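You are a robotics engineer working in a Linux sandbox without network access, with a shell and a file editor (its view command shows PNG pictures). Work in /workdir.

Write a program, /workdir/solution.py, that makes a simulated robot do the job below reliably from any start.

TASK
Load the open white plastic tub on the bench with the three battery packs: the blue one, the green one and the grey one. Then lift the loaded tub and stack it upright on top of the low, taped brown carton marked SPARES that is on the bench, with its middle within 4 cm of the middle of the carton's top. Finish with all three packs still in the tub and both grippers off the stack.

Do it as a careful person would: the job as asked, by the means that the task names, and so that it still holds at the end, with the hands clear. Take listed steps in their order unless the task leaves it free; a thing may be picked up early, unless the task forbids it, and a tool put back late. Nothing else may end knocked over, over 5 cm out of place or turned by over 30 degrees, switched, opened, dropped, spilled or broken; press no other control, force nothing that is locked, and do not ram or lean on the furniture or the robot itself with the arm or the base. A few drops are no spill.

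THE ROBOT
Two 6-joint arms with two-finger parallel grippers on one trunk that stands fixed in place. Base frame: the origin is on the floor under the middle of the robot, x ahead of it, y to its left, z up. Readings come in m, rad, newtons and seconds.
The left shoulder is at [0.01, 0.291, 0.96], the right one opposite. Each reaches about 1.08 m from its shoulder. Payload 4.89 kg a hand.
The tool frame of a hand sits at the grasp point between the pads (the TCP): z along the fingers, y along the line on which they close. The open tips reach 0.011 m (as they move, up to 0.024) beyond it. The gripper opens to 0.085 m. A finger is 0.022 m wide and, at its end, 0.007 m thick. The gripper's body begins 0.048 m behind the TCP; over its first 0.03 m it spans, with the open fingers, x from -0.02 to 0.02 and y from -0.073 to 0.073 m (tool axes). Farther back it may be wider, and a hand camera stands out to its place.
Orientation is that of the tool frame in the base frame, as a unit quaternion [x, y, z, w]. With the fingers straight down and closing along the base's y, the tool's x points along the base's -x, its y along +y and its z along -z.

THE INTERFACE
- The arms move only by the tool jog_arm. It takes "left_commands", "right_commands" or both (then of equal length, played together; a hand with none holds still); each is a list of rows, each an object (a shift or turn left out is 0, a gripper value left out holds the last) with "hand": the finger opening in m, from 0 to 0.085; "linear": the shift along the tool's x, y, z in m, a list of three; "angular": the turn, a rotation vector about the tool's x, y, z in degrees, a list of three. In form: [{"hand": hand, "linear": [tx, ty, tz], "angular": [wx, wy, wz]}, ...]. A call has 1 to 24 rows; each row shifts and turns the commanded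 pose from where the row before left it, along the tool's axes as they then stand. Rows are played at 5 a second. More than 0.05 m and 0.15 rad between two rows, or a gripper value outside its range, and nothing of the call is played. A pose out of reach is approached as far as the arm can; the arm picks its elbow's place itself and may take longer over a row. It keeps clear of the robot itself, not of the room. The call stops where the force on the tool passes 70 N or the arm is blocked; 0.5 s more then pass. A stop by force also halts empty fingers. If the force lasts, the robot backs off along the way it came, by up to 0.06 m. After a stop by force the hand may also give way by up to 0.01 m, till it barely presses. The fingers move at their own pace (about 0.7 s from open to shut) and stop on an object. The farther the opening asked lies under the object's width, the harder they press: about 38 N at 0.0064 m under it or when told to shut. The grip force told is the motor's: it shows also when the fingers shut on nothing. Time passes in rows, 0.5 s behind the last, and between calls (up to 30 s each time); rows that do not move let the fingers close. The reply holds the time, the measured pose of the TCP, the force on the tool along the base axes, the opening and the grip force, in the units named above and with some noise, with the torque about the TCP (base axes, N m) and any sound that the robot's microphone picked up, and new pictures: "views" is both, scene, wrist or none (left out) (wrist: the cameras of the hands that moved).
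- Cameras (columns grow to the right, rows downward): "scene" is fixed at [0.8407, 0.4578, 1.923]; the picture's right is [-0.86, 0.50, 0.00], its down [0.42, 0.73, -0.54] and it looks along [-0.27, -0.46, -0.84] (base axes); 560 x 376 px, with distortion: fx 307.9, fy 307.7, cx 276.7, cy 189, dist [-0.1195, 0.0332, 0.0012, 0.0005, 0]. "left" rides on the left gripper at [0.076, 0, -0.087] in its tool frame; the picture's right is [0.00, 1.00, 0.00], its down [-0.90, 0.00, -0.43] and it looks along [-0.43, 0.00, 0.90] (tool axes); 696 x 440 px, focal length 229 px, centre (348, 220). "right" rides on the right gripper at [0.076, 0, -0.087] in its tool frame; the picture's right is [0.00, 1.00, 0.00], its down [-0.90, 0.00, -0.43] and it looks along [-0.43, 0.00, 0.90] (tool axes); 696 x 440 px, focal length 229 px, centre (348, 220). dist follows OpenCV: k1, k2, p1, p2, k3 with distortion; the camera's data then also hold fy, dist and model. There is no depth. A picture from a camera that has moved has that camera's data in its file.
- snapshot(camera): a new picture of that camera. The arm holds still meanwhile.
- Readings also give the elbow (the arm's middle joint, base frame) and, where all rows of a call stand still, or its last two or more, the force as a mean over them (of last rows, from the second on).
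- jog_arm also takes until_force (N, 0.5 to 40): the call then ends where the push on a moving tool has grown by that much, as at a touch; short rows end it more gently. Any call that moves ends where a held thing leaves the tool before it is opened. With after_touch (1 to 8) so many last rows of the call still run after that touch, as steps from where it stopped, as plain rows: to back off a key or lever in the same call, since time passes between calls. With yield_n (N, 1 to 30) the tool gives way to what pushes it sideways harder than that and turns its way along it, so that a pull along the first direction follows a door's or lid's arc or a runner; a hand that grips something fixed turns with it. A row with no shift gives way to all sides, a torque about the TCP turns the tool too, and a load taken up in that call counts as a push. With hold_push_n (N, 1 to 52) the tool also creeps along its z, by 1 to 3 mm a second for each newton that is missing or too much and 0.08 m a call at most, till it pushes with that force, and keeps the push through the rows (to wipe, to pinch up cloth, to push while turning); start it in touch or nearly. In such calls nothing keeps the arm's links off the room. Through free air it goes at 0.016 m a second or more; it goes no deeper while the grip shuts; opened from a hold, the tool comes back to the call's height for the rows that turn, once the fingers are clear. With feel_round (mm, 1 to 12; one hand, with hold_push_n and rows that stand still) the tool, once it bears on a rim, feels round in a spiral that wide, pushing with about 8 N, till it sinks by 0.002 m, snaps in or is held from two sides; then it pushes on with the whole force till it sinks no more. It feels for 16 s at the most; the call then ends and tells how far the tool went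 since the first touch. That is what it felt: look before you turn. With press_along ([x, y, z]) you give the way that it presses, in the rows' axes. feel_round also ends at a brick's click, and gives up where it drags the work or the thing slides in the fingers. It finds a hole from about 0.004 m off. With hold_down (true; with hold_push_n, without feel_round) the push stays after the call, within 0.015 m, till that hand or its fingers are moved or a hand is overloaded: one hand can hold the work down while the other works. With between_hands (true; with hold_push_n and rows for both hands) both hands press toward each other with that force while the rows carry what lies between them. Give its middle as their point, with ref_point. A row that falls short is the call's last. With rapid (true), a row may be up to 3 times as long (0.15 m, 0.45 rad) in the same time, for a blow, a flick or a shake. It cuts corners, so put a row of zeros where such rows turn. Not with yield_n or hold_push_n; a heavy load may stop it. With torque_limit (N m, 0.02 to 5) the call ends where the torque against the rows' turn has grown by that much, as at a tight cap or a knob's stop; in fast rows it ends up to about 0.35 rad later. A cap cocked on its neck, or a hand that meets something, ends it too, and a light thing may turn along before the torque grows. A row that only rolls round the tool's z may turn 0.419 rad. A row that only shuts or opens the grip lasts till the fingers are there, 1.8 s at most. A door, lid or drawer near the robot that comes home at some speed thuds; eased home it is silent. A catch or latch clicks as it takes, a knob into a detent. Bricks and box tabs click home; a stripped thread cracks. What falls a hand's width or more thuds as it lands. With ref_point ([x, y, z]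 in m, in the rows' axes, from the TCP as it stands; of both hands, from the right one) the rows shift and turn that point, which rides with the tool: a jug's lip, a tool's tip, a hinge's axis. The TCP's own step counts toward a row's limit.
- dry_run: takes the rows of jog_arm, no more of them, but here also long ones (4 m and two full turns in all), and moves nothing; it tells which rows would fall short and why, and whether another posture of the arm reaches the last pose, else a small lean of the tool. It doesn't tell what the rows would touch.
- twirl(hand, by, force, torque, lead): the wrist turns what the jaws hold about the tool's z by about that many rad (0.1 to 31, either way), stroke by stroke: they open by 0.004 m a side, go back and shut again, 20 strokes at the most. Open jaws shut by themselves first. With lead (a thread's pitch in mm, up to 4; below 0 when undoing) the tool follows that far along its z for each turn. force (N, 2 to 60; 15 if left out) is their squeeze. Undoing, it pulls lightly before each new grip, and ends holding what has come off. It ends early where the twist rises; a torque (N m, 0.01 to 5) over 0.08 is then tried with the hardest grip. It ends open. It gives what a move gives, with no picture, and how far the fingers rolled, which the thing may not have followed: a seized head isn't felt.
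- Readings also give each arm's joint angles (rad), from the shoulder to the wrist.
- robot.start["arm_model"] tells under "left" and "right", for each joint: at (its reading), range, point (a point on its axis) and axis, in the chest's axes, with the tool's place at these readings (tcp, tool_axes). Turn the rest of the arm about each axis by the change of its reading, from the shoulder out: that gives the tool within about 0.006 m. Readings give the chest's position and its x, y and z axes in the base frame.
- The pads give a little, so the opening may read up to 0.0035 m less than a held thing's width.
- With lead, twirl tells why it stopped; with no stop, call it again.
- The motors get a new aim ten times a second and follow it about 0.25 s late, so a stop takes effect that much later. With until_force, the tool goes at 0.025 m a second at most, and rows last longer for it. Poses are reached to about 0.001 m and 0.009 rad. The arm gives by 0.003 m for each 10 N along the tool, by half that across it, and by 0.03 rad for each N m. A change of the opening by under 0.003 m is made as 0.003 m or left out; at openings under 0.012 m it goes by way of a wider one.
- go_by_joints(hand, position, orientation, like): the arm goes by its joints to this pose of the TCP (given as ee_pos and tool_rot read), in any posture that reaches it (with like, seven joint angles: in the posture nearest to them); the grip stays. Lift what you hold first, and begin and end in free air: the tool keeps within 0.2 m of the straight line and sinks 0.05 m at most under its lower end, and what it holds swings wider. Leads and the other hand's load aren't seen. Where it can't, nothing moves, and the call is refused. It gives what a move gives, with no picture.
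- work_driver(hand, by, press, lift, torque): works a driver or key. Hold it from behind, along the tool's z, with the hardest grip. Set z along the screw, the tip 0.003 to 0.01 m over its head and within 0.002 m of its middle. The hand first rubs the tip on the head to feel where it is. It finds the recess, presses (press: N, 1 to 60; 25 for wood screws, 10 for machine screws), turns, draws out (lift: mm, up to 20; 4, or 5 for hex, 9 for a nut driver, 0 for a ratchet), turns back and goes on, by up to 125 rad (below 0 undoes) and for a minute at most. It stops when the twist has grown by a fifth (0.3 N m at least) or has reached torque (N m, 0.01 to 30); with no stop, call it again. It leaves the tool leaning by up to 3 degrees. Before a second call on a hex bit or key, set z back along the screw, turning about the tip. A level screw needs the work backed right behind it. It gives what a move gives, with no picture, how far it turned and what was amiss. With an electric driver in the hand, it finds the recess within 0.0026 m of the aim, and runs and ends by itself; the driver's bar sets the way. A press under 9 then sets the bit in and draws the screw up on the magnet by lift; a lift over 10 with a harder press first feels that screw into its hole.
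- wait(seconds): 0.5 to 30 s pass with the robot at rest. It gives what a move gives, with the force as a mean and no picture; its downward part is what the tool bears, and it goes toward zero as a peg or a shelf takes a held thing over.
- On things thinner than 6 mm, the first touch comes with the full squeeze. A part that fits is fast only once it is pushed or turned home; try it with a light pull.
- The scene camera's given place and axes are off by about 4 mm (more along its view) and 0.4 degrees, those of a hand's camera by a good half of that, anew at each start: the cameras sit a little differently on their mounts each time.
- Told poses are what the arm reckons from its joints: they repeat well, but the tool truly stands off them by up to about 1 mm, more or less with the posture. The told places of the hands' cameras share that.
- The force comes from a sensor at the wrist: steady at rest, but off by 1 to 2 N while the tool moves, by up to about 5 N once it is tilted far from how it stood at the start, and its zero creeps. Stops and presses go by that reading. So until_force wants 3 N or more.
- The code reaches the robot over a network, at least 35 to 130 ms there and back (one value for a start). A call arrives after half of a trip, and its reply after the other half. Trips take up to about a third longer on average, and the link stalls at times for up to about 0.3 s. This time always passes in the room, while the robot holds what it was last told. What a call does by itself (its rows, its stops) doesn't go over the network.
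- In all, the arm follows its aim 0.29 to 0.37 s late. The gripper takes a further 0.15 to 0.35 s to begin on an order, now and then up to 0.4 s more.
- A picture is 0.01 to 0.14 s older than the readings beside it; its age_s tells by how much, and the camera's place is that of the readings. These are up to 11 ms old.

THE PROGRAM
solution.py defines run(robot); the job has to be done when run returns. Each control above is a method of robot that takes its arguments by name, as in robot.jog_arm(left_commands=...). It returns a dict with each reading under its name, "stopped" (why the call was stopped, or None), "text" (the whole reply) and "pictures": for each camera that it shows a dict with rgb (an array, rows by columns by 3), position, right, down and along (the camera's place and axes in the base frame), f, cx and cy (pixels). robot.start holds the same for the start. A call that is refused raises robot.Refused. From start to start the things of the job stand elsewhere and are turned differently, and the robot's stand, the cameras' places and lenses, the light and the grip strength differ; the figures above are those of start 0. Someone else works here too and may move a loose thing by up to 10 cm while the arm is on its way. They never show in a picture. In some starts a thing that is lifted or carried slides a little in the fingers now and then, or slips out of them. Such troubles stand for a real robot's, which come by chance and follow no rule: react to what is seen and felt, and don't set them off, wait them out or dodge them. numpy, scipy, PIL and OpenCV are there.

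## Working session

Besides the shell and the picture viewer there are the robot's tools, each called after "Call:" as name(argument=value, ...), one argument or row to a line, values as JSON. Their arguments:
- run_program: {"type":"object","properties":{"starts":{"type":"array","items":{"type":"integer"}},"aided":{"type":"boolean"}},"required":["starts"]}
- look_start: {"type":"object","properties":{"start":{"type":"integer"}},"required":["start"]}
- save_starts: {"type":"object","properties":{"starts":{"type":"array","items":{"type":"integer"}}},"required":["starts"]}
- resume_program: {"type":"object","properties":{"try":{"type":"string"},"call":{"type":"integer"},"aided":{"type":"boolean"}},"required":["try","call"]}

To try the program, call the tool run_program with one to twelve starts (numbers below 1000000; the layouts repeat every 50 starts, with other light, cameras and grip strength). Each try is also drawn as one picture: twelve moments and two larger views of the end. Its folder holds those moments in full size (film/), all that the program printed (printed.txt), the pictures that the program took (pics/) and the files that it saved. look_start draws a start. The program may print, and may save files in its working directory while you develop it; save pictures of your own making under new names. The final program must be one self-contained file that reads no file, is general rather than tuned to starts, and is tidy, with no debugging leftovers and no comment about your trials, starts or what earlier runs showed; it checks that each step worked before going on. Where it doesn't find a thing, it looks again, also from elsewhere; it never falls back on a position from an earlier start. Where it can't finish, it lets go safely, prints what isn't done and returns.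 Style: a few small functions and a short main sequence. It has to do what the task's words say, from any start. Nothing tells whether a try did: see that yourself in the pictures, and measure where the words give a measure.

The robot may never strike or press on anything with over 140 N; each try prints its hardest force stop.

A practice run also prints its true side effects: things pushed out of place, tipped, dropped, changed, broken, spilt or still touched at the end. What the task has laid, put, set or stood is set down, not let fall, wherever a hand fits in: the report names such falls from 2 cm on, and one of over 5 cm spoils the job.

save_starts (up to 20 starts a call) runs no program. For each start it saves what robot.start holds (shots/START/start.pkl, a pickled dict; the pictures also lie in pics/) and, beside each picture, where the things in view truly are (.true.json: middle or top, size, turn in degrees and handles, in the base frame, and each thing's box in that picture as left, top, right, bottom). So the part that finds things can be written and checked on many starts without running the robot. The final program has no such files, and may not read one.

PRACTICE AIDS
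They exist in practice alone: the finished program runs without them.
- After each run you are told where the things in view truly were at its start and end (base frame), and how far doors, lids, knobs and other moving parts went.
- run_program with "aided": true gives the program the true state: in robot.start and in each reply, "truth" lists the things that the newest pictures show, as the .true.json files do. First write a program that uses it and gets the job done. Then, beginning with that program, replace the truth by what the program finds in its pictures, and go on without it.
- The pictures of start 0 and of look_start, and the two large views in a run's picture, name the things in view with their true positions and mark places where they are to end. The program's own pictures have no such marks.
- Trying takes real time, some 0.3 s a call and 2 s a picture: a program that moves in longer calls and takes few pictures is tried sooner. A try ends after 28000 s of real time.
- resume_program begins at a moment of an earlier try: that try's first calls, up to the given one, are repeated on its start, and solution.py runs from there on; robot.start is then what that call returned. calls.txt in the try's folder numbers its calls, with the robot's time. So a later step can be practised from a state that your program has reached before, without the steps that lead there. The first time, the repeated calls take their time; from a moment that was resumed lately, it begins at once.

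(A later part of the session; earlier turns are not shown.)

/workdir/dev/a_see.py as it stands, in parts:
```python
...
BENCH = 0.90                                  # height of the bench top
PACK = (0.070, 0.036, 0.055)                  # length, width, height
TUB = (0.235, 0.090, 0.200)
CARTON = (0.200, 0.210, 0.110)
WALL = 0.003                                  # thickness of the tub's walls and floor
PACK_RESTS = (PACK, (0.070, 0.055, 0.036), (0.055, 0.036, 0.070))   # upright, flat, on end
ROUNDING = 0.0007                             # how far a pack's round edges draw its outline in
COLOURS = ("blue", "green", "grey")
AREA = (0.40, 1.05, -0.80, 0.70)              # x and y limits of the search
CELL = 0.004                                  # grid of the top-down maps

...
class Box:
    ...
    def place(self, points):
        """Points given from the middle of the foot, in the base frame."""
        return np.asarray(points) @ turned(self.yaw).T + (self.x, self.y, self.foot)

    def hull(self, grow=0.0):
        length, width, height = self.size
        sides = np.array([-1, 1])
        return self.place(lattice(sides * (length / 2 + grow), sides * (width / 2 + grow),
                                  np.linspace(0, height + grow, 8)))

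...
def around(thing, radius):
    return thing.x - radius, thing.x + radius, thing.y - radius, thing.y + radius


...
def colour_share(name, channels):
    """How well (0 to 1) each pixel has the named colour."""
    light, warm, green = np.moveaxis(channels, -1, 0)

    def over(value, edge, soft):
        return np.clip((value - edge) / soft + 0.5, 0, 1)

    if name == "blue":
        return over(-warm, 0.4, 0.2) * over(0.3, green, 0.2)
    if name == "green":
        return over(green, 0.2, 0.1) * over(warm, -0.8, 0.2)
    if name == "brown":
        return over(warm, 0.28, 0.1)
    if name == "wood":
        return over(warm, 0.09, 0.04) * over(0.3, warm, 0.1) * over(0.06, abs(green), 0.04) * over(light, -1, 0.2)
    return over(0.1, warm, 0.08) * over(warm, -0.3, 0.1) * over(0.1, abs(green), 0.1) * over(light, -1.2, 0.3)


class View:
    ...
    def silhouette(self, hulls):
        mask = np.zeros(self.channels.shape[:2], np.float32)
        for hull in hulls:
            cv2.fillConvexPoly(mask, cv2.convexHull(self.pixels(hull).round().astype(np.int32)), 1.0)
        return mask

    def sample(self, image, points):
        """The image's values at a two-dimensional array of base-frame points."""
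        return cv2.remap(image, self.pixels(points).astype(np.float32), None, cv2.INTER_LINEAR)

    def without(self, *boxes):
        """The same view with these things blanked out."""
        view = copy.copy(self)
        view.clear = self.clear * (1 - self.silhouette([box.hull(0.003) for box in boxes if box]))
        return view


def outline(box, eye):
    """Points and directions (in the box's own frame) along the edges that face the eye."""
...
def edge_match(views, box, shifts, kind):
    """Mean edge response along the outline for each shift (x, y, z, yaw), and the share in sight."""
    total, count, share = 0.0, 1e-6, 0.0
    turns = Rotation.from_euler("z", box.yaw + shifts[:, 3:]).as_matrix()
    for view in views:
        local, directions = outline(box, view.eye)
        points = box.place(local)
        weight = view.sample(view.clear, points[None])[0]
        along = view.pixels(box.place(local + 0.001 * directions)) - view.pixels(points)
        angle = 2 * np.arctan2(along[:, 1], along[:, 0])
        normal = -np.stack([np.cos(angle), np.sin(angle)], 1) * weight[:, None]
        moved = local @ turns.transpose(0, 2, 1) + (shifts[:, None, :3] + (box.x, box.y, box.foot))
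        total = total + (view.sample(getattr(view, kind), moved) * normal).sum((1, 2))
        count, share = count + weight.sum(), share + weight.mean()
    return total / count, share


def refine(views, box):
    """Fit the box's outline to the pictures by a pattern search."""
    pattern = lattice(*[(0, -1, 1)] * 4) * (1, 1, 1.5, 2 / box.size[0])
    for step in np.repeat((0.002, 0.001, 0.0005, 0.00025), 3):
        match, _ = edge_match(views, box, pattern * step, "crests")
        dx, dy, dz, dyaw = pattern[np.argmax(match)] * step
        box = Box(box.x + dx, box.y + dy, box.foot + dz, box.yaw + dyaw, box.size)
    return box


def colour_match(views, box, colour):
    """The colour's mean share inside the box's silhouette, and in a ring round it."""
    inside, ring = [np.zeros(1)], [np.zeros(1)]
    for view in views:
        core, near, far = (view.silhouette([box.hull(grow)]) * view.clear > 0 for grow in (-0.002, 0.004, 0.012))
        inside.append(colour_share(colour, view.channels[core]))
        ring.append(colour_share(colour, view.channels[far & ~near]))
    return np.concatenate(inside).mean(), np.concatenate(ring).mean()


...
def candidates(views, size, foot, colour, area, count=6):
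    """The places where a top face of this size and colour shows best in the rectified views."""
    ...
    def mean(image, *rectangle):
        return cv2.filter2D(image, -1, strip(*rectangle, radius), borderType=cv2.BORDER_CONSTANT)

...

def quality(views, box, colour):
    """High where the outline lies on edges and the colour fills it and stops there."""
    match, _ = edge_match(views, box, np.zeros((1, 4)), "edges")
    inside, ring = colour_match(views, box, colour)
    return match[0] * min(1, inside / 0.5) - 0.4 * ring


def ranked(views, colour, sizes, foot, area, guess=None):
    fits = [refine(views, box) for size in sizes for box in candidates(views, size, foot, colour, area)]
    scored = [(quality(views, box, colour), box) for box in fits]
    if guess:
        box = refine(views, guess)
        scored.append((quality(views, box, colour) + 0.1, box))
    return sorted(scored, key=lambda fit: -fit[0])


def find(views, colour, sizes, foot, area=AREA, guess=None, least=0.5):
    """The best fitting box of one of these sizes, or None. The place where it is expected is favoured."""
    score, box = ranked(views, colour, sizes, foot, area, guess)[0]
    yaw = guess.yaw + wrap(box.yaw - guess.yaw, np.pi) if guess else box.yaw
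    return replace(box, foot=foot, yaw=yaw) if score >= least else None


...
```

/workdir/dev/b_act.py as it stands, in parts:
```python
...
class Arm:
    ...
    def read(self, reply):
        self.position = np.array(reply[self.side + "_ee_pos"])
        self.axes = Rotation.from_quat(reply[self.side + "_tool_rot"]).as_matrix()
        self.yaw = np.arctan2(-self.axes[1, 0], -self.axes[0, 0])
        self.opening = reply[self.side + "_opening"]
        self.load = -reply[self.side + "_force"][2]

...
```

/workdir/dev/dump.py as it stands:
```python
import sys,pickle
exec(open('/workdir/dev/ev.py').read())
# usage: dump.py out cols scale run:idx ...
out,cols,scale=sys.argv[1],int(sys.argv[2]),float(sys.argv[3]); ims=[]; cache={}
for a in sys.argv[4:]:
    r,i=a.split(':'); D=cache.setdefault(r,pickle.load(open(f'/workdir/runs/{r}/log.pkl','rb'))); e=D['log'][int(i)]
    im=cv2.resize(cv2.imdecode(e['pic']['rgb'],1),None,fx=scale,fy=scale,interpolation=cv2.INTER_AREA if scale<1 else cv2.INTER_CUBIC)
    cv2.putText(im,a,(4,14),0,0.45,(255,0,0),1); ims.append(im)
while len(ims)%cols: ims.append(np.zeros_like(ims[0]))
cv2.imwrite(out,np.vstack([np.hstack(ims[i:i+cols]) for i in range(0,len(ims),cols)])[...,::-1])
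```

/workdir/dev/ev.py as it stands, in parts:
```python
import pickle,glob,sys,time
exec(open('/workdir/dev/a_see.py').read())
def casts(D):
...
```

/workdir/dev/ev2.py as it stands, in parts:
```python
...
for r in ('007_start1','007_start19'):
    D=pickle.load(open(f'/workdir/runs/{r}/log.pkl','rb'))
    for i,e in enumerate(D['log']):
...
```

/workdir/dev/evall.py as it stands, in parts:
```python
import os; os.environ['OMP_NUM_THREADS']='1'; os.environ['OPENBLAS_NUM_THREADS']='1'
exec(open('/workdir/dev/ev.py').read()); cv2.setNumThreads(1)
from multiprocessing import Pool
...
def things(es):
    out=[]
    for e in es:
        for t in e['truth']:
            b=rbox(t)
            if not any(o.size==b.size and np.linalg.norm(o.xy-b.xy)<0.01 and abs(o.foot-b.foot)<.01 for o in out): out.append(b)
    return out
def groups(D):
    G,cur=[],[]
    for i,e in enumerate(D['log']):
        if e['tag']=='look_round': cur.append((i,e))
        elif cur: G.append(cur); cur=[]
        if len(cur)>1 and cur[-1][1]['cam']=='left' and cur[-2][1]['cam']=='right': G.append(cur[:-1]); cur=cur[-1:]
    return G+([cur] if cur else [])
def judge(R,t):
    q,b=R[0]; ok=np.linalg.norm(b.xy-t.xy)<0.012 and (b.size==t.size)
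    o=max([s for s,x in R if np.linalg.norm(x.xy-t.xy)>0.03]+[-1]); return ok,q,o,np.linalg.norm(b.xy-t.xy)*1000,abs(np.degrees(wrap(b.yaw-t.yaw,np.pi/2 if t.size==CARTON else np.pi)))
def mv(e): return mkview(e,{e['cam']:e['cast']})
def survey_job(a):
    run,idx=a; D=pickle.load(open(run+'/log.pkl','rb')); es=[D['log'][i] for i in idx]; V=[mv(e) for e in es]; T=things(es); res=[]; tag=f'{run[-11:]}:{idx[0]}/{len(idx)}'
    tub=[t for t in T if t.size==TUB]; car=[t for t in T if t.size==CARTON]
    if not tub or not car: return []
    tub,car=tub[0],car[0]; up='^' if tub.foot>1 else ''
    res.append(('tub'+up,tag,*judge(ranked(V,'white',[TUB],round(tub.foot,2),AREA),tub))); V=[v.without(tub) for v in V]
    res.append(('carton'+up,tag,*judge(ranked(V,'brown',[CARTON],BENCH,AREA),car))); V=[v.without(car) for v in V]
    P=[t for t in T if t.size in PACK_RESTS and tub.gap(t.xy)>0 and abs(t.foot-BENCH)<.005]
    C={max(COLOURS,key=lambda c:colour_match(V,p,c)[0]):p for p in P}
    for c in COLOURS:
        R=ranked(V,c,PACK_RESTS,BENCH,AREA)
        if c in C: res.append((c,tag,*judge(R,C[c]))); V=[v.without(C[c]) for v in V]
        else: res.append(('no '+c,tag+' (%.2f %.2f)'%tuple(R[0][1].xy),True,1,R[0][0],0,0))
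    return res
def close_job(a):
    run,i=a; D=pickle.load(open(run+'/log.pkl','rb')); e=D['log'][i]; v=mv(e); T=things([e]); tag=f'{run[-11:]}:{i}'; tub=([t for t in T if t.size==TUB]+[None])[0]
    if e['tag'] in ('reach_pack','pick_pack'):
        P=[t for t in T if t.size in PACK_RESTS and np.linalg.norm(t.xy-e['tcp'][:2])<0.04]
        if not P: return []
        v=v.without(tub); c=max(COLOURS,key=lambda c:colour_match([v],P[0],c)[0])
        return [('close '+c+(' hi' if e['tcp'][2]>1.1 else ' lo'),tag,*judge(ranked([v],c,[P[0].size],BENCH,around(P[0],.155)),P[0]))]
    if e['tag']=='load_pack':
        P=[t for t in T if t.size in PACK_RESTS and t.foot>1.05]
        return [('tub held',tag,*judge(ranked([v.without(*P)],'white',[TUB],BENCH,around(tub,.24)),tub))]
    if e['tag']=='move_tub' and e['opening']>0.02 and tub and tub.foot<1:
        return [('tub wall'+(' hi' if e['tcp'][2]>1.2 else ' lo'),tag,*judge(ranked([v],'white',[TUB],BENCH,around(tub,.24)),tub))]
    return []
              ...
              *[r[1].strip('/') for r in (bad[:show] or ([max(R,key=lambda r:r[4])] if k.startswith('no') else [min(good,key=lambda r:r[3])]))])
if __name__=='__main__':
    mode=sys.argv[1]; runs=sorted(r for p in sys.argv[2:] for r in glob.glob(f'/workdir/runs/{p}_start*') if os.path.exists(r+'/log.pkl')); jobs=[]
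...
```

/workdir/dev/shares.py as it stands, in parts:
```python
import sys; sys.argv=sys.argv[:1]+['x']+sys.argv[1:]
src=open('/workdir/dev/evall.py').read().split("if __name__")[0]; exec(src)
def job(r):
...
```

View /tmp/m.png

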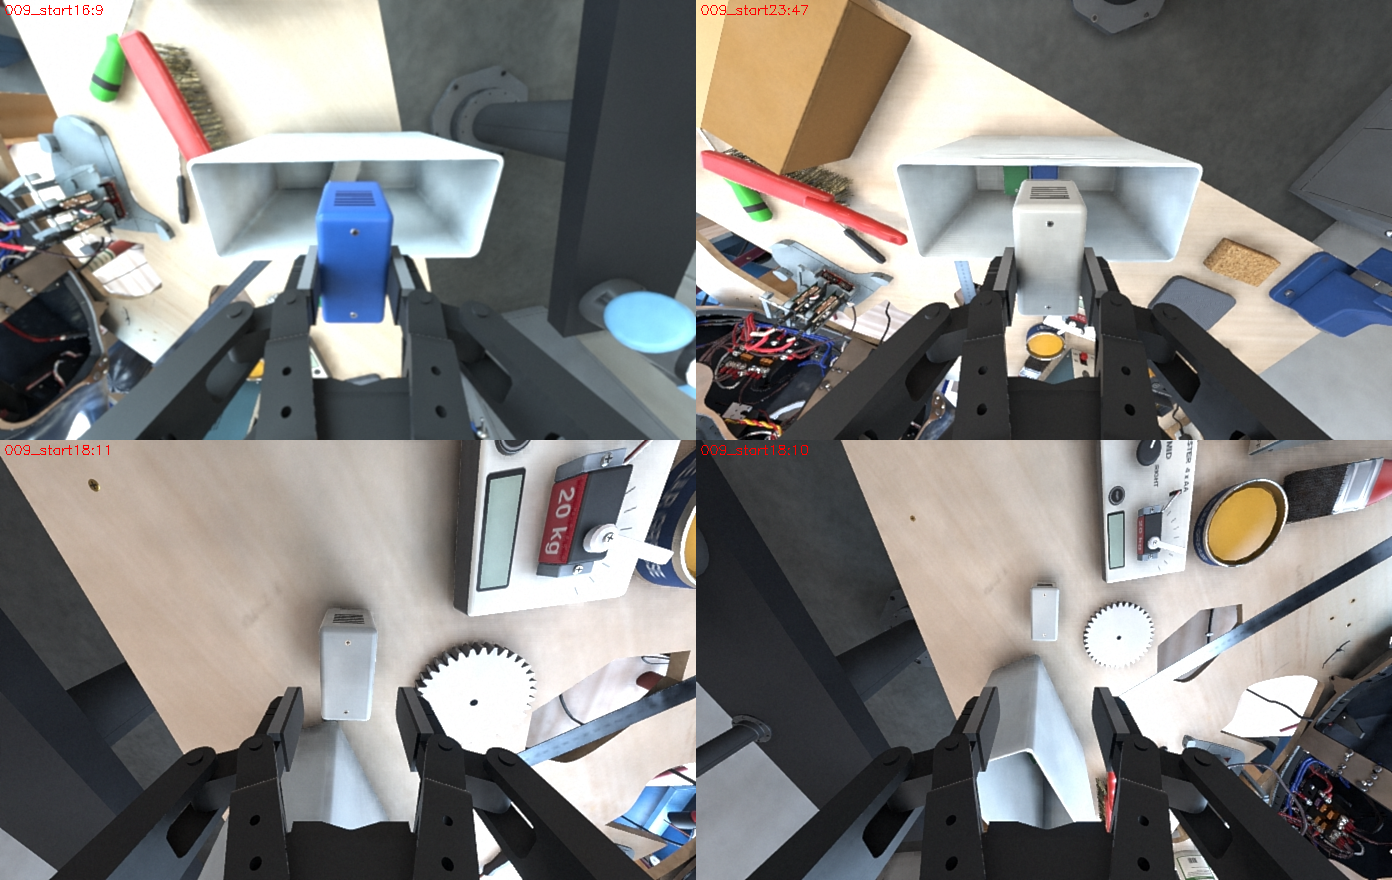

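```bash
cd /workdir; cp dev/a_see.py dev/a_see_v3.py; cp dev/b_act.py dev/b_act_v3.py; python3 - <<'E'
import re
p='/workdir/dev/a_see.py'; s=open(p).read()
def rep(a,b):
    global s
    assert s.count(a)==1,(s.count(a),a); s=s.replace(a,b)
rep('''    return over(0.1, warm, 0.08) * over(warm, -0.3, 0.1) * over(0.1, abs(green), 0.1) * over(light, -1.2, 0.3)
''','''    neutral = over(0.1, warm, 0.08) * over(warm, -0.3, 0.1) * over(0.1, abs(green), 0.1)
    return neutral * over(light, -1.2, 0.3) * over(-0.03, light, 0.03)      # neither dark nor overexposed
''')
rep('''def quality(views, box, colour):
    """High where the outline lies on edges and the colour fills it and stops there."""
    match, _ = edge_match(views, box, np.zeros((1, 4)), "edges")
    inside, ring = colour_match(views, box, colour)
    return match[0] * min(1, inside / 0.5) - 0.4 * ring


def ranked(views, colour, sizes, foot, area, guess=None):
    fits = [refine(views, box) for size in sizes for box in candidates(views, size, foot, colour, area)]
''','''def quality(views, box, colour):
    """High where the outline lies on edges and the colour fills it and stops there."""
    inside, ring = colour_match(views, box, colour)
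    fill = colour_share(colour, inside).mean() / 0.5
    if colour == "grey":
        fill -= 4 * (colour_share("blue", inside) + colour_share("green", inside)).mean()
    elif box.size == FLAT:                                                  # its white label lies on top
        fill = min(2.5 * fill, fill + colour_share("white", inside).mean() / 0.5 - 0.4)
    match = edge_match(views, box, np.zeros((1, 4)), "edges")[0]
    return match * np.clip(fill, 0, 1) - 0.4 * colour_share(colour, ring).mean()


def ranked(views, colour, sizes, feet, area, guess=None):
    fits = [refine(views, box) for size, foot in itertools.product(sizes, feet)
            for box in candidates(views, size, foot, colour, area)]
''')
rep('''def find(views, colour, sizes, foot, area=AREA, guess=None, least=0.5):
    """The best fitting box of one of these sizes, or None. The place where it is expected is favoured."""
    score, box = ranked(views, colour, sizes, foot, area, guess)[0]
''','''def find(views, colour, sizes, feet=(BENCH,), area=AREA, guess=None, least=0.5):
    """The best fitting box of these sizes and foot heights, or None. An expected place is favoured."""
    score, box = ranked(views, colour, sizes, feet, area, guess)[0]
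    foot = min(feet, key=lambda foot: abs(foot - box.foot))
''')
rep('''def colour_match(views, box, colour):
    """The colour's mean share inside the box's silhouette, and in a ring round it."""
    inside, ring = [np.zeros(1)], [np.zeros(1)]
    for view in views:
        core, near, far = (view.silhouette([box.hull(grow)]) * view.clear > 0 for grow in (-0.002, 0.004, 0.012))
        inside.append(colour_share(colour, view.channels[core]))
        ring.append(colour_share(colour, view.channels[far & ~near]))
    return np.concatenate(inside).mean(), np.concatenate(ring).mean()
''','''def colours_at(views, box):
    """The pixels inside the box's silhouette, and those in a ring round it."""
    inside, ring = [BLACK], [BLACK]
    for view in views:
        core, near, far = (view.silhouette([box.hull(grow)]) * view.clear > 0 for grow in (-0.002, 0.004, 0.012))
        inside.append(view.channels[core])
        ring.append(view.channels[far & ~near])
    return np.vstack(inside), np.vstack(ring)
''')
rep("inside, ring = colour_match(views, box, colour)\n    fill","inside, ring = colours_at(views, box)\n    fill")
rep('''PACK_RESTS = (PACK, (0.070, 0.055, 0.036), (0.055, 0.036, 0.070))   # upright, flat, on end
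''','''FLAT, ON_END = (0.070, 0.055, 0.036), (0.055, 0.036, 0.070)
PACK_RESTS = (PACK, FLAT, ON_END)             # the ways in which a pack can lie
''')
rep('''CELL = 0.004  ''','''BLACK = np.float32([-3.5, 0, 0])              # in the channels of colour_channels
CELL = 0.004  ''')
rep('''    """Mean edge response along the outline for each shift (x, y, z, yaw), and the share in sight."""
    total, count, share = 0.0, 1e-6, 0.0
''','''    """Mean edge response along the outline for each shift (x, y, z, yaw)."""
    total, count = 0.0, 1e-6
''')
rep('''        count, share = count + weight.sum(), share + weight.mean()
    return total / count, share
''','''        count += weight.sum()
    return total / count
''')
rep('''        match, _ = edge_match(views, box, pattern * step, "crests")
        dx, dy, dz, dyaw = pattern[np.argmax(match)] * step
''','''        dx, dy, dz, dyaw = pattern[np.argmax(edge_match(views, box, pattern * step, "crests"))] * step
''')
open(p,'w').write(s)

p='/workdir/dev/ev.py'; s=open(p).read()
s+='''
def colour_match(views,box,colour):
    i,r=colours_at(views,box); return colour_share(colour,i).mean(),colour_share(colour,r).mean()
'''
open(p,'w').write(s)
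p='/workdir/dev/evall.py'; s=open(p).read()
s=s.replace("[TUB],round(tub.foot,2),AREA)","[TUB],(BENCH,BENCH+.11),AREA)").replace(",BENCH,AREA)",",(BENCH,),AREA)").replace(",BENCH,around(",",(BENCH,),around(")
s=s.replace("C={max(COLOURS,key=lambda c:colour_match(V,p,c)[0]):p for p in P}","C={cname(V,p):p for p in P}").replace("c=max(COLOURS,key=lambda c:colour_match([v],P[0],c)[0])","c=cname([v],P[0])")
s=s.replace("def survey_job(a):","def cname(V,p):\n    b,g=(colour_match(V,p,c)[0] for c in COLOURS[:2]); return 'grey' if max(b,g)<.1 else 'blue' if b>g else 'green'\ndef survey_job(a):")
s=s.replace("ok=np.linalg.norm(b.xy-t.xy)<0.012 and (b.size==t.size)","ok=np.linalg.norm(b.xy-t.xy)<0.012 and (b.size==t.size) and abs(b.foot-t.foot)<.04")
s=s.replace("if np.linalg.norm(x.xy-t.xy)>0.03]+[-1])","if np.linalg.norm(x.xy-t.xy)>0.03 or abs(x.foot-t.foot)>.05]+[-1])")
open(p,'w').write(s)
E
time python3 dev/evall.py close 008 009;  (time python3 dev/evall.py survey 009) 2>&1 | cut -c1-220
```

```text
close blue hi   n 28 bad 0 q min 0.94 p10 0.95 med 0.96 | other max 0.25 p90 0.18 | err max 5.1 mm 1.3 deg 009_start13:11
close blue lo   n 27 bad 0 q min 0.93 p10 0.95 med 0.96 | other max 0.29 p90 0.22 | err max 5.5 mm 0.9 deg 009_start22:42
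close green hi  n 24 bad 0 q min 0.88 p10 0.91 med 0.93 | other max 0.13 p90 0.01 | err max 6.1 mm 1.4 deg 009_start19:7
close green lo  n 28 bad 0 q min 0.78 p10 0.90 med 0.94 | other max 0.37 p90 0.22 | err max 7.0 mm 1.0 deg 009_start15:18
close grey hi   n 21 bad 0 q min 0.70 p10 0.76 med 0.80 | other max 0.48 p90 0.47 | err max 5.4 mm 2.6 deg 008_start3:17
close grey lo   n 23 bad 0 q min 0.62 p10 0.72 med 0.78 | other max 0.47 p90 0.42 | err max 8.0 mm 2.7 deg 009_start18:11
tub held        n 42 bad 1 q min 0.50 p10 0.68 med 0.82 | other max 0.67 p90 0.55 | err max 6.3 mm 0.6 deg 009_start21:16
tub wall hi     n 45 bad 0 q min 0.56 p10 0.74 med 0.86 | other max 0.58 p90 0.51 | err max 7.1 mm 0.8 deg 008_start5:44
tub wall lo     n 26 bad15 q min 0.45 p10 0.54 med 0.58 | other max 0.70 p90 0.55 | err max 10.0 mm 0.7 deg 008_start0:5 008_start0:25 008_start0:43 008_start1:29
311 jobs 32 s
blue            n 25 bad 0 q min 0.81 p10 0.86 med 0.91 | other max 0.48 p90 0.45 | err max 6.8 mm 1.8 deg 009_start16:10/8
carton          n 48 bad 0 q min 0.65 p10 0.67 med 0.79 | other max 0.51 p90 0.46 | err max 7.6 mm 0.9 deg 009_start21:6/8
carton^         n 12 bad 3 q min 0.60 p10 0.66 med 0.75 | other max 0.42 p90 0.41 | err max 8.1 mm 0.7 deg 009_start13:20/4 009_start15:44/4 009_start16:30/4
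green           n 25 bad 0 q min 0.68 p10 0.74 med 0.86 | other max 0.43 p90 0.37 | err max 6.2 mm 2.7 deg 009_start23:24/8
grey            n 27 bad 1 q min 0.61 p10 0.63 med 0.71 | other max 0.53 p90 0.42 | err max 5.8 mm 1.7 deg 009_start23:7/4
no blue         n 35 bad 0 q min 1.00 p10 1.00 med 1.00 | other max 0.45 p90 0.44 | err max 0.0 mm 0.0 deg 009_start14:14/4 (0.53 0.67)
no green        n 35 bad 0 q min 1.00 p10 1.00 med 1.00 | other max 0.45 p90 0.38 | err max 0.0 mm 0.0 deg 009_start14:52/4 (1.00 0.22)
no grey         n 33 bad 0 q min 1.00 p10 1.00 med 1.00 | other max 0.69 p90 0.44 | err max 0.0 mm 0.0 deg 009_start13:20/4 (0.88 -0.46)
tub             n 48 bad 0 q min 0.39 p10 0.54 med 0.65 | other max 0.35 p90 0.27 | err max 6.3 mm 0.7 deg 009_start22:0/4
tub^            n 12 bad 2 q min 0.15 p10 0.35 med 0.63 | other max 0.34 p90 0.30 | err max 10.5 mm 9.0 deg 009_start15:44/4 009_start19:24/4
60 jobs 373 s

real	6m13.767s
user	12m14.022s
sys	0m4.231s
real	0m32.419s
user	1m0.951s
sys	0m3.014s
```

```bash
cd /workdir; python3 - <<'E'
import pickle
R=pickle.load(open('/tmp/res.pkl','rb'))
for r in R:
    if not r[2] or (r[0].startswith('no') and r[4]>.46) or (r[0].startswith('tub') and r[3]<.5): print(r[0],r[1],r[2],'%.2f %.2f %.0f'%(r[3],r[4],r[5]))
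E
for s in 12 13 14 15 16 17 18 19 20 21 23; do echo $s $(tail -8 runs/009_start$s/dev.txt | grep "find" | awk '{print $3,$4,$6,$9}' | tr '\n' '|'); done; python3 dev/dump.py /tmp/m.png 2 1 009_start13:22 009_start13:23 009_start15:44 009_start15:45 009_start15:46 009_start15:47
```

```text
no grey 009_start13:14/4 (0.88 -0.78) True 1.00 0.53 0
carton^ 009_start13:20/4 False 0.21 0.21 93
no grey 009_start13:20/4 (0.88 -0.46) True 1.00 0.69 0
tub^ 009_start15:44/4 False 0.39 0.17 14
carton^ 009_start15:44/4 False 0.42 0.42 69
tub^ 009_start16:30/4 True 0.38 0.01 11
carton^ 009_start16:30/4 False 0.16 0.16 137
tub^ 009_start19:24/4 False 0.33 0.15 14
no grey 009_start19:24/4 (0.84 -0.78) True 1.00 0.47 0
tub 009_start22:0/4 True 0.39 0.08 3
tub 009_start22:4/8 True 0.45 -0.00 2
tub 009_start22:30/8 True 0.46 0.03 3
tub 009_start22:44/4 True 0.48 0.06 1
tub^ 009_start22:50/4 True 0.15 0.02 6
grey 009_start23:7/4 False 0.30 0.30 150
12 white 0.11 0.03 f0.8996|white 0.81 0.22 f1.0078|brown 0.82 0.33 f0.9045|
13 white 0.18 -0.01 f0.8963|white 0.78 0.12 f1.0074|brown 0.96 0.21 f0.8981|
14 white 0.14 0.13 f0.8933|white 0.90 0.30 f1.0126|brown 0.90 0.42 f0.9007|
15 white 0.11 0.10 f0.9004|white 0.64 0.17 f1.0033|brown 0.85 0.41 f0.8966|
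16 white -0.03 -0.05 f0.9015|white 0.58 0.15 f1.0089|brown 0.76 0.15 f0.8977|
17 white -0.05 -0.06 f0.8914|white 0.61 0.26 f1.0096|brown 0.90 0.31 f0.9000|
18 white 0.21 0.13 f0.8921|white 0.86 0.33 f1.0100|brown 0.96 0.31 f0.9007|
19 white 0.21 0.11 f0.8989|white 0.70 0.15 f1.0100|brown 0.80 0.24 f0.8921|
20 white 0.12 0.08 f0.8977|white 0.78 0.14 f1.0048|brown 0.84 0.24 f0.8977|
21 white 0.09 0.00 f0.9022|white 0.74 0.20 f1.0055|brown 0.70 0.28 f0.8929|
23 white 0.05 0.04 f0.9019|white 0.61 0.09 f1.0104|brown 0.85 0.30 f0.8996|
```

View /tmp/m.png

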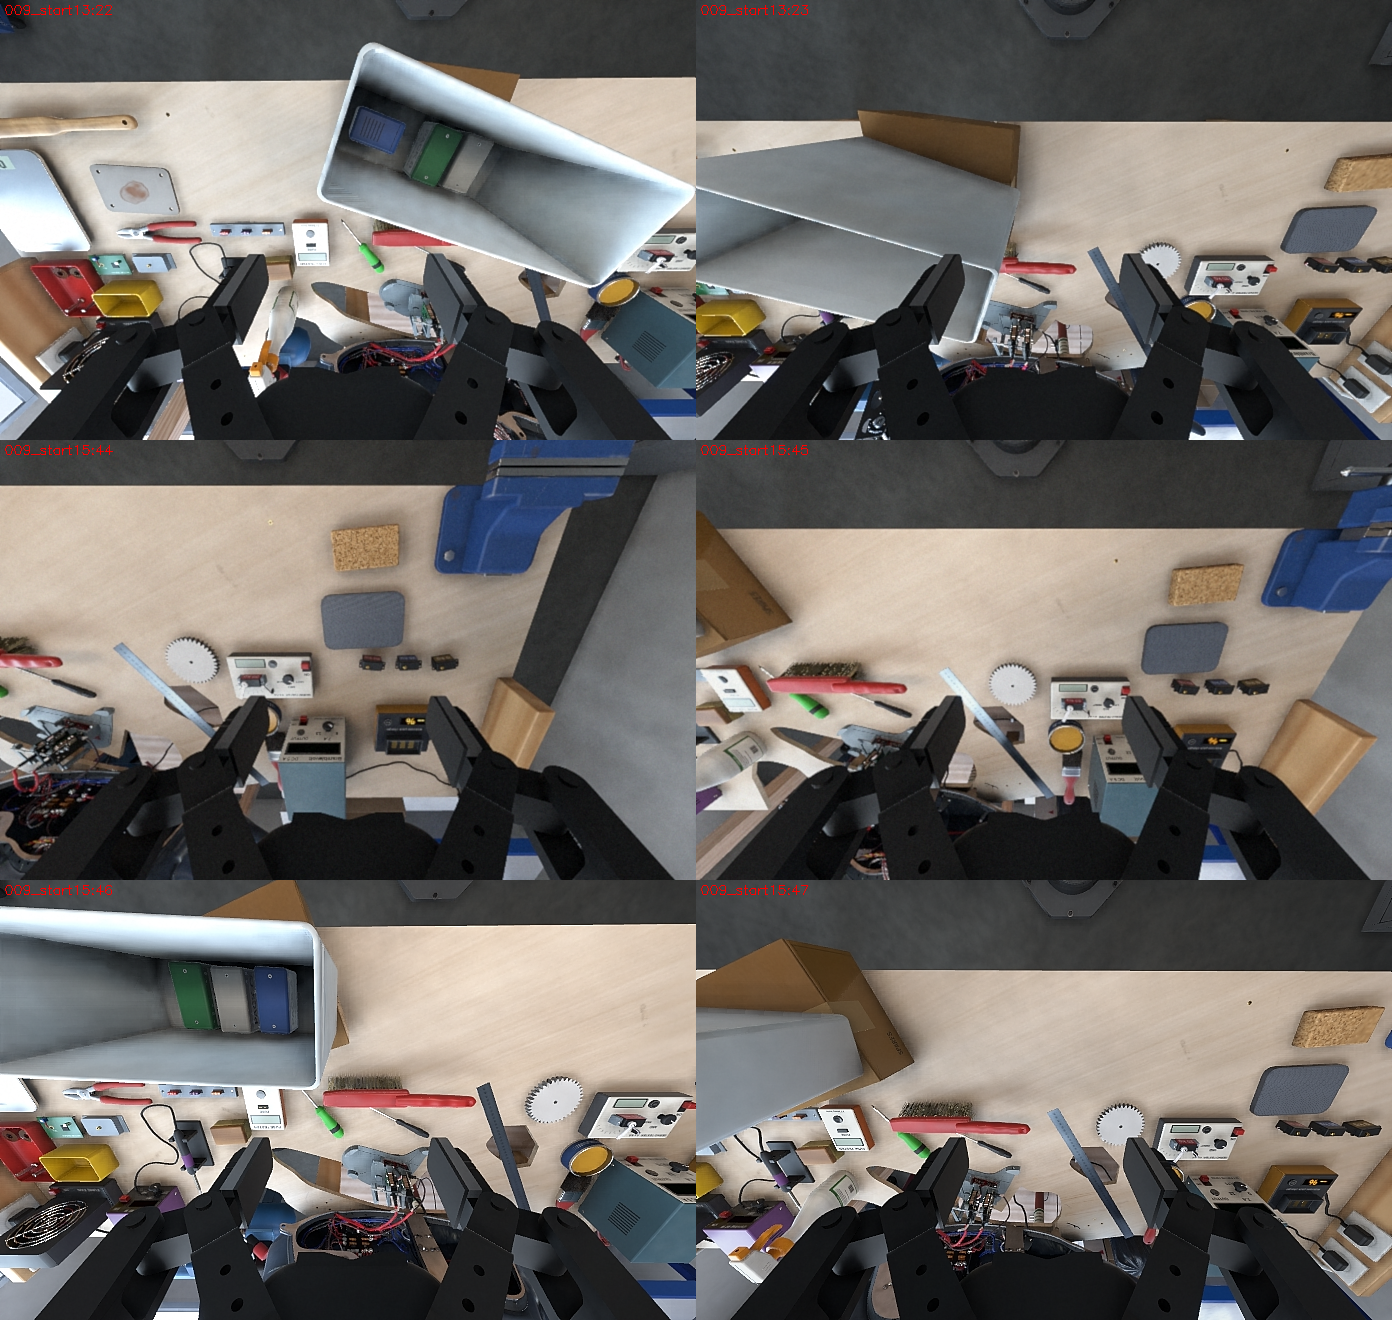

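```bash
cd /workdir; cat > dev/parts.py <<'E'
import sys; args=sys.argv[1:]
exec(open('/workdir/dev/evall.py').read().split("if __name__")[0])
for a in args:
    r,i,n,what=a.split(':'); D=pickle.load(open(f'/workdir/runs/{r}/log.pkl','rb')); es=D['log'][int(i):int(i)+int(n)]; V=[mv(e) for e in es]; T=things(es)
    t=[t for t in T if t.size==TUB][0]; b=refine(V,t); print(a,'q %.2f'%quality(V,b,'white'),'off',(1000*(b.xy-t.xy)).round(),round(1000*(b.foot-t.foot)))
    for v,e in zip(V,es):
        i,r=colours_at([v],b); w=v.sample(v.clear,b.place(outline(b,v.eye)[0])[None])[0].mean()
        print('  ',e['cam'],'cast',e['cast'].round(2),'sight %.2f match %.2f'%(w,edge_match([v],b,np.zeros((1,4)),'edges')[0]),'in %.2f ring %.2f'%(colour_share('white',i).mean(),colour_share('white',r).mean()),'med',np.median(i,0).round(2),len(i))
E
python3 dev/parts.py 009_start22:0:4:t 009_start22:50:4:t 009_start16:9:1:t 009_start16:30:4:t
```

```text
009_start22:0:4:t q 0.43 off [ 0. -1.] -2
   left cast [ 0.   -0.09  0.03] sight 0.50 match 0.63 in 0.92 ring 0.37 med [-0.35  0.01  0.  ] 27759
   left cast [ 0.   -0.09  0.03] sight 0.69 match 0.79 in 0.98 ring 0.16 med [-0.4  -0.05  0.01] 15925
   right cast [ 0.   -0.06  0.01] sight 0.71 match 0.29 in 0.31 ring 0.35 med [-0.01  0.02  0.  ] 32383
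   right cast [ 0.   -0.06  0.01] sight 0.84 match 0.49 in 0.81 ring 0.17 med [-0.18 -0.02  0.01] 13374
009_start22:50:4:t q 0.55 off [2. 0.] -5
   left cast [ 0.   -0.09  0.03] sight 0.00 match 0.00 in 0.00 ring 0.00 med [-3.5  0.   0. ] 1
   left cast [ 0.   -0.09  0.03] sight 0.08 match 0.48 in 0.87 ring 0.30 med [-0.32  0.02  0.  ] 23097
   right cast [ 0.   -0.06  0.01] sight 0.56 match 0.66 in 0.85 ring 0.29 med [-0.25 -0.11  0.01] 49287
   right cast [ 0.   -0.06  0.01] sight 0.46 match 0.82 in 0.98 ring 0.62 med [-0.38 -0.07  0.01] 42626
009_start16:9:1:t q 0.49 off [-1.  2.] 0
   right cast [ 0.   -0.06  0.03] sight 0.93 match 0.61 in 0.60 ring 0.30 med [-0.34 -0.08 -0.  ] 32175
009_start16:30:4:t q 0.52 off [2. 2.] -1
   left cast [ 0.   -0.05  0.02] sight 0.00 match 0.00 in 0.00 ring 0.00 med [-3.5  0.   0. ] 1
   left cast [ 0.   -0.05  0.02] sight 0.02 match 0.04 in 0.45 ring 0.44 med [-0.43  0.1   0.  ] 152
   right cast [ 0.   -0.06  0.03] sight 0.52 match 0.68 in 0.92 ring 0.44 med [-0.33 -0.11  0.  ] 51677
   right cast [ 0.   -0.06  0.03] sight 0.11 match 0.82 in 0.93 ring 0.34 med [-0.19 -0.05 -0.01] 27834
```

```bash
cd /workdir; cat > dev/fuse.py <<'E'
import sys; args=sys.argv[1:]
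exec(open('/workdir/dev/evall.py').read().split("if __name__")[0])
def job(r):
    D=pickle.load(open(r+'/log.pkl','rb')); out=[]
    for g in groups(D)[:1]:
        es=[e for _,e in g]; T=things(es); V=[mv(e).without(*[t for t in T if t.size in (TUB,CARTON)]) for e in es]
        def row(b):
            i,_=colours_at(V,b); l=i[:,0]
            return 'q%.2f brown %.2f dark %.2f grey %.2f h%.3f'%(quality(V,b,'grey'),colour_share('brown',i).mean(),(l<np.median(l)-.5).mean(),colour_share('grey',i).mean(),b.size[2])
        G=[refine(V,p) for p in T if p.size in PACK_RESTS and cname(V,p)=='grey']
        b=ranked(V,'grey',PACK_RESTS,(BENCH,),(.8,1.05,-.6,-.35))[0][1]
        out.append('%s %s | (%.2f %.2f) %.3f %s'%(r[-7:],row(G[0]) if G else '-',b.x,b.y,np.hypot(b.x-.01,b.y+.291),row(b)))
    return out
runs=sorted(r for p in args for r in glob.glob(f'/workdir/runs/{p}_start*') if os.path.exists(r+'/log.pkl'))
print('\n'.join(sum(Pool().map(job,runs,1),[])))
E
python3 dev/fuse.py 008 009
```

```text
_start0 q0.65 brown 0.01 dark 0.03 grey 0.53 h0.055 | (0.91 -0.48) 0.916 q0.27 brown 0.17 dark 0.20 grey 0.57 h0.055
_start1 q0.80 brown 0.00 dark 0.02 grey 0.75 h0.055 | (0.93 -0.55) 0.960 q0.36 brown 0.25 dark 0.25 grey 0.43 h0.036
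start10 q0.71 brown 0.00 dark 0.00 grey 0.85 h0.055 | (0.87 -0.48) 0.886 q0.15 brown 0.18 dark 0.20 grey 0.36 h0.055
start11 q0.83 brown 0.01 dark 0.04 grey 0.52 h0.055 | (0.93 -0.51) 0.949 q0.41 brown 0.16 dark 0.19 grey 0.73 h0.036
_start2 q0.62 brown 0.01 dark 0.00 grey 0.85 h0.055 | (0.88 -0.50) 0.897 q0.34 brown 0.18 dark 0.24 grey 0.52 h0.036
_start3 q0.71 brown 0.00 dark 0.08 grey 0.85 h0.055 | (0.93 -0.51) 0.949 q0.31 brown 0.11 dark 0.13 grey 0.38 h0.036
_start4 q0.81 brown 0.00 dark 0.05 grey 0.87 h0.055 | (0.89 -0.50) 0.902 q0.35 brown 0.20 dark 0.19 grey 0.52 h0.055
_start5 q0.57 brown 0.00 dark 0.17 grey 0.47 h0.055 | (0.93 -0.51) 0.946 q0.28 brown 0.12 dark 0.15 grey 0.33 h0.036
_start6 q0.74 brown 0.00 dark 0.00 grey 0.84 h0.055 | (0.83 -0.55) 0.864 q0.21 brown 0.12 dark 0.15 grey 0.32 h0.036
_start7 q0.73 brown 0.01 dark 0.15 grey 0.78 h0.055 | (0.99 -0.38) 0.981 q0.17 brown 0.00 dark 0.26 grey 0.53 h0.055
_start8 q0.74 brown 0.01 dark 0.08 grey 0.74 h0.055 | (0.93 -0.46) 0.935 q0.27 brown 0.13 dark 0.15 grey 0.40 h0.036
_start9 q0.81 brown 0.00 dark 0.08 grey 0.79 h0.055 | (0.84 -0.50) 0.852 q0.41 brown 0.30 dark 0.31 grey 0.48 h0.036
start12 q0.82 brown 0.00 dark 0.16 grey 0.75 h0.055 | (0.93 -0.56) 0.962 q0.20 brown 0.25 dark 0.30 grey 0.24 h0.036
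start13 q0.67 brown 0.00 dark 0.06 grey 0.77 h0.055 | (0.87 -0.46) 0.875 q0.33 brown 0.19 dark 0.22 grey 0.50 h0.055
start14 q0.81 brown 0.00 dark 0.02 grey 0.82 h0.055 | (0.84 -0.51) 0.858 q0.29 brown 0.20 dark 0.23 grey 0.60 h0.036
start15 q0.87 brown 0.00 dark 0.08 grey 0.88 h0.055 | (0.82 -0.54) 0.853 q0.41 brown 0.23 dark 0.27 grey 0.54 h0.036
start16 q0.75 brown 0.00 dark 0.03 grey 0.84 h0.055 | (0.88 -0.51) 0.900 q0.33 brown 0.06 dark 0.08 grey 0.41 h0.036
start17 q0.76 brown 0.00 dark 0.08 grey 0.77 h0.055 | (0.88 -0.51) 0.902 q0.30 brown 0.16 dark 0.18 grey 0.32 h0.036
start18 q0.62 brown 0.00 dark 0.15 grey 0.80 h0.055 | (0.84 -0.46) 0.846 q0.41 brown 0.14 dark 0.16 grey 0.46 h0.036
start19 q0.70 brown 0.00 dark 0.00 grey 0.92 h0.055 | (0.83 -0.45) 0.834 q0.28 brown 0.15 dark 0.19 grey 0.44 h0.036
start20 q0.66 brown 0.01 dark 0.06 grey 0.86 h0.055 | (0.93 -0.51) 0.946 q0.21 brown 0.17 dark 0.21 grey 0.26 h0.036
start21 q0.79 brown 0.00 dark 0.11 grey 0.66 h0.055 | (0.92 -0.54) 0.943 q0.28 brown 0.24 dark 0.24 grey 0.32 h0.036
start22 q0.61 brown 0.00 dark 0.05 grey 0.53 h0.055 | (0.88 -0.48) 0.889 q0.16 brown 0.18 dark 0.15 grey 0.24 h0.055
start23 q0.70 brown 0.00 dark 0.09 grey 0.62 h0.055 | (1.03 -0.49) 1.045 q0.18 brown 0.06 dark 0.34 grey 0.39 h0.036
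```

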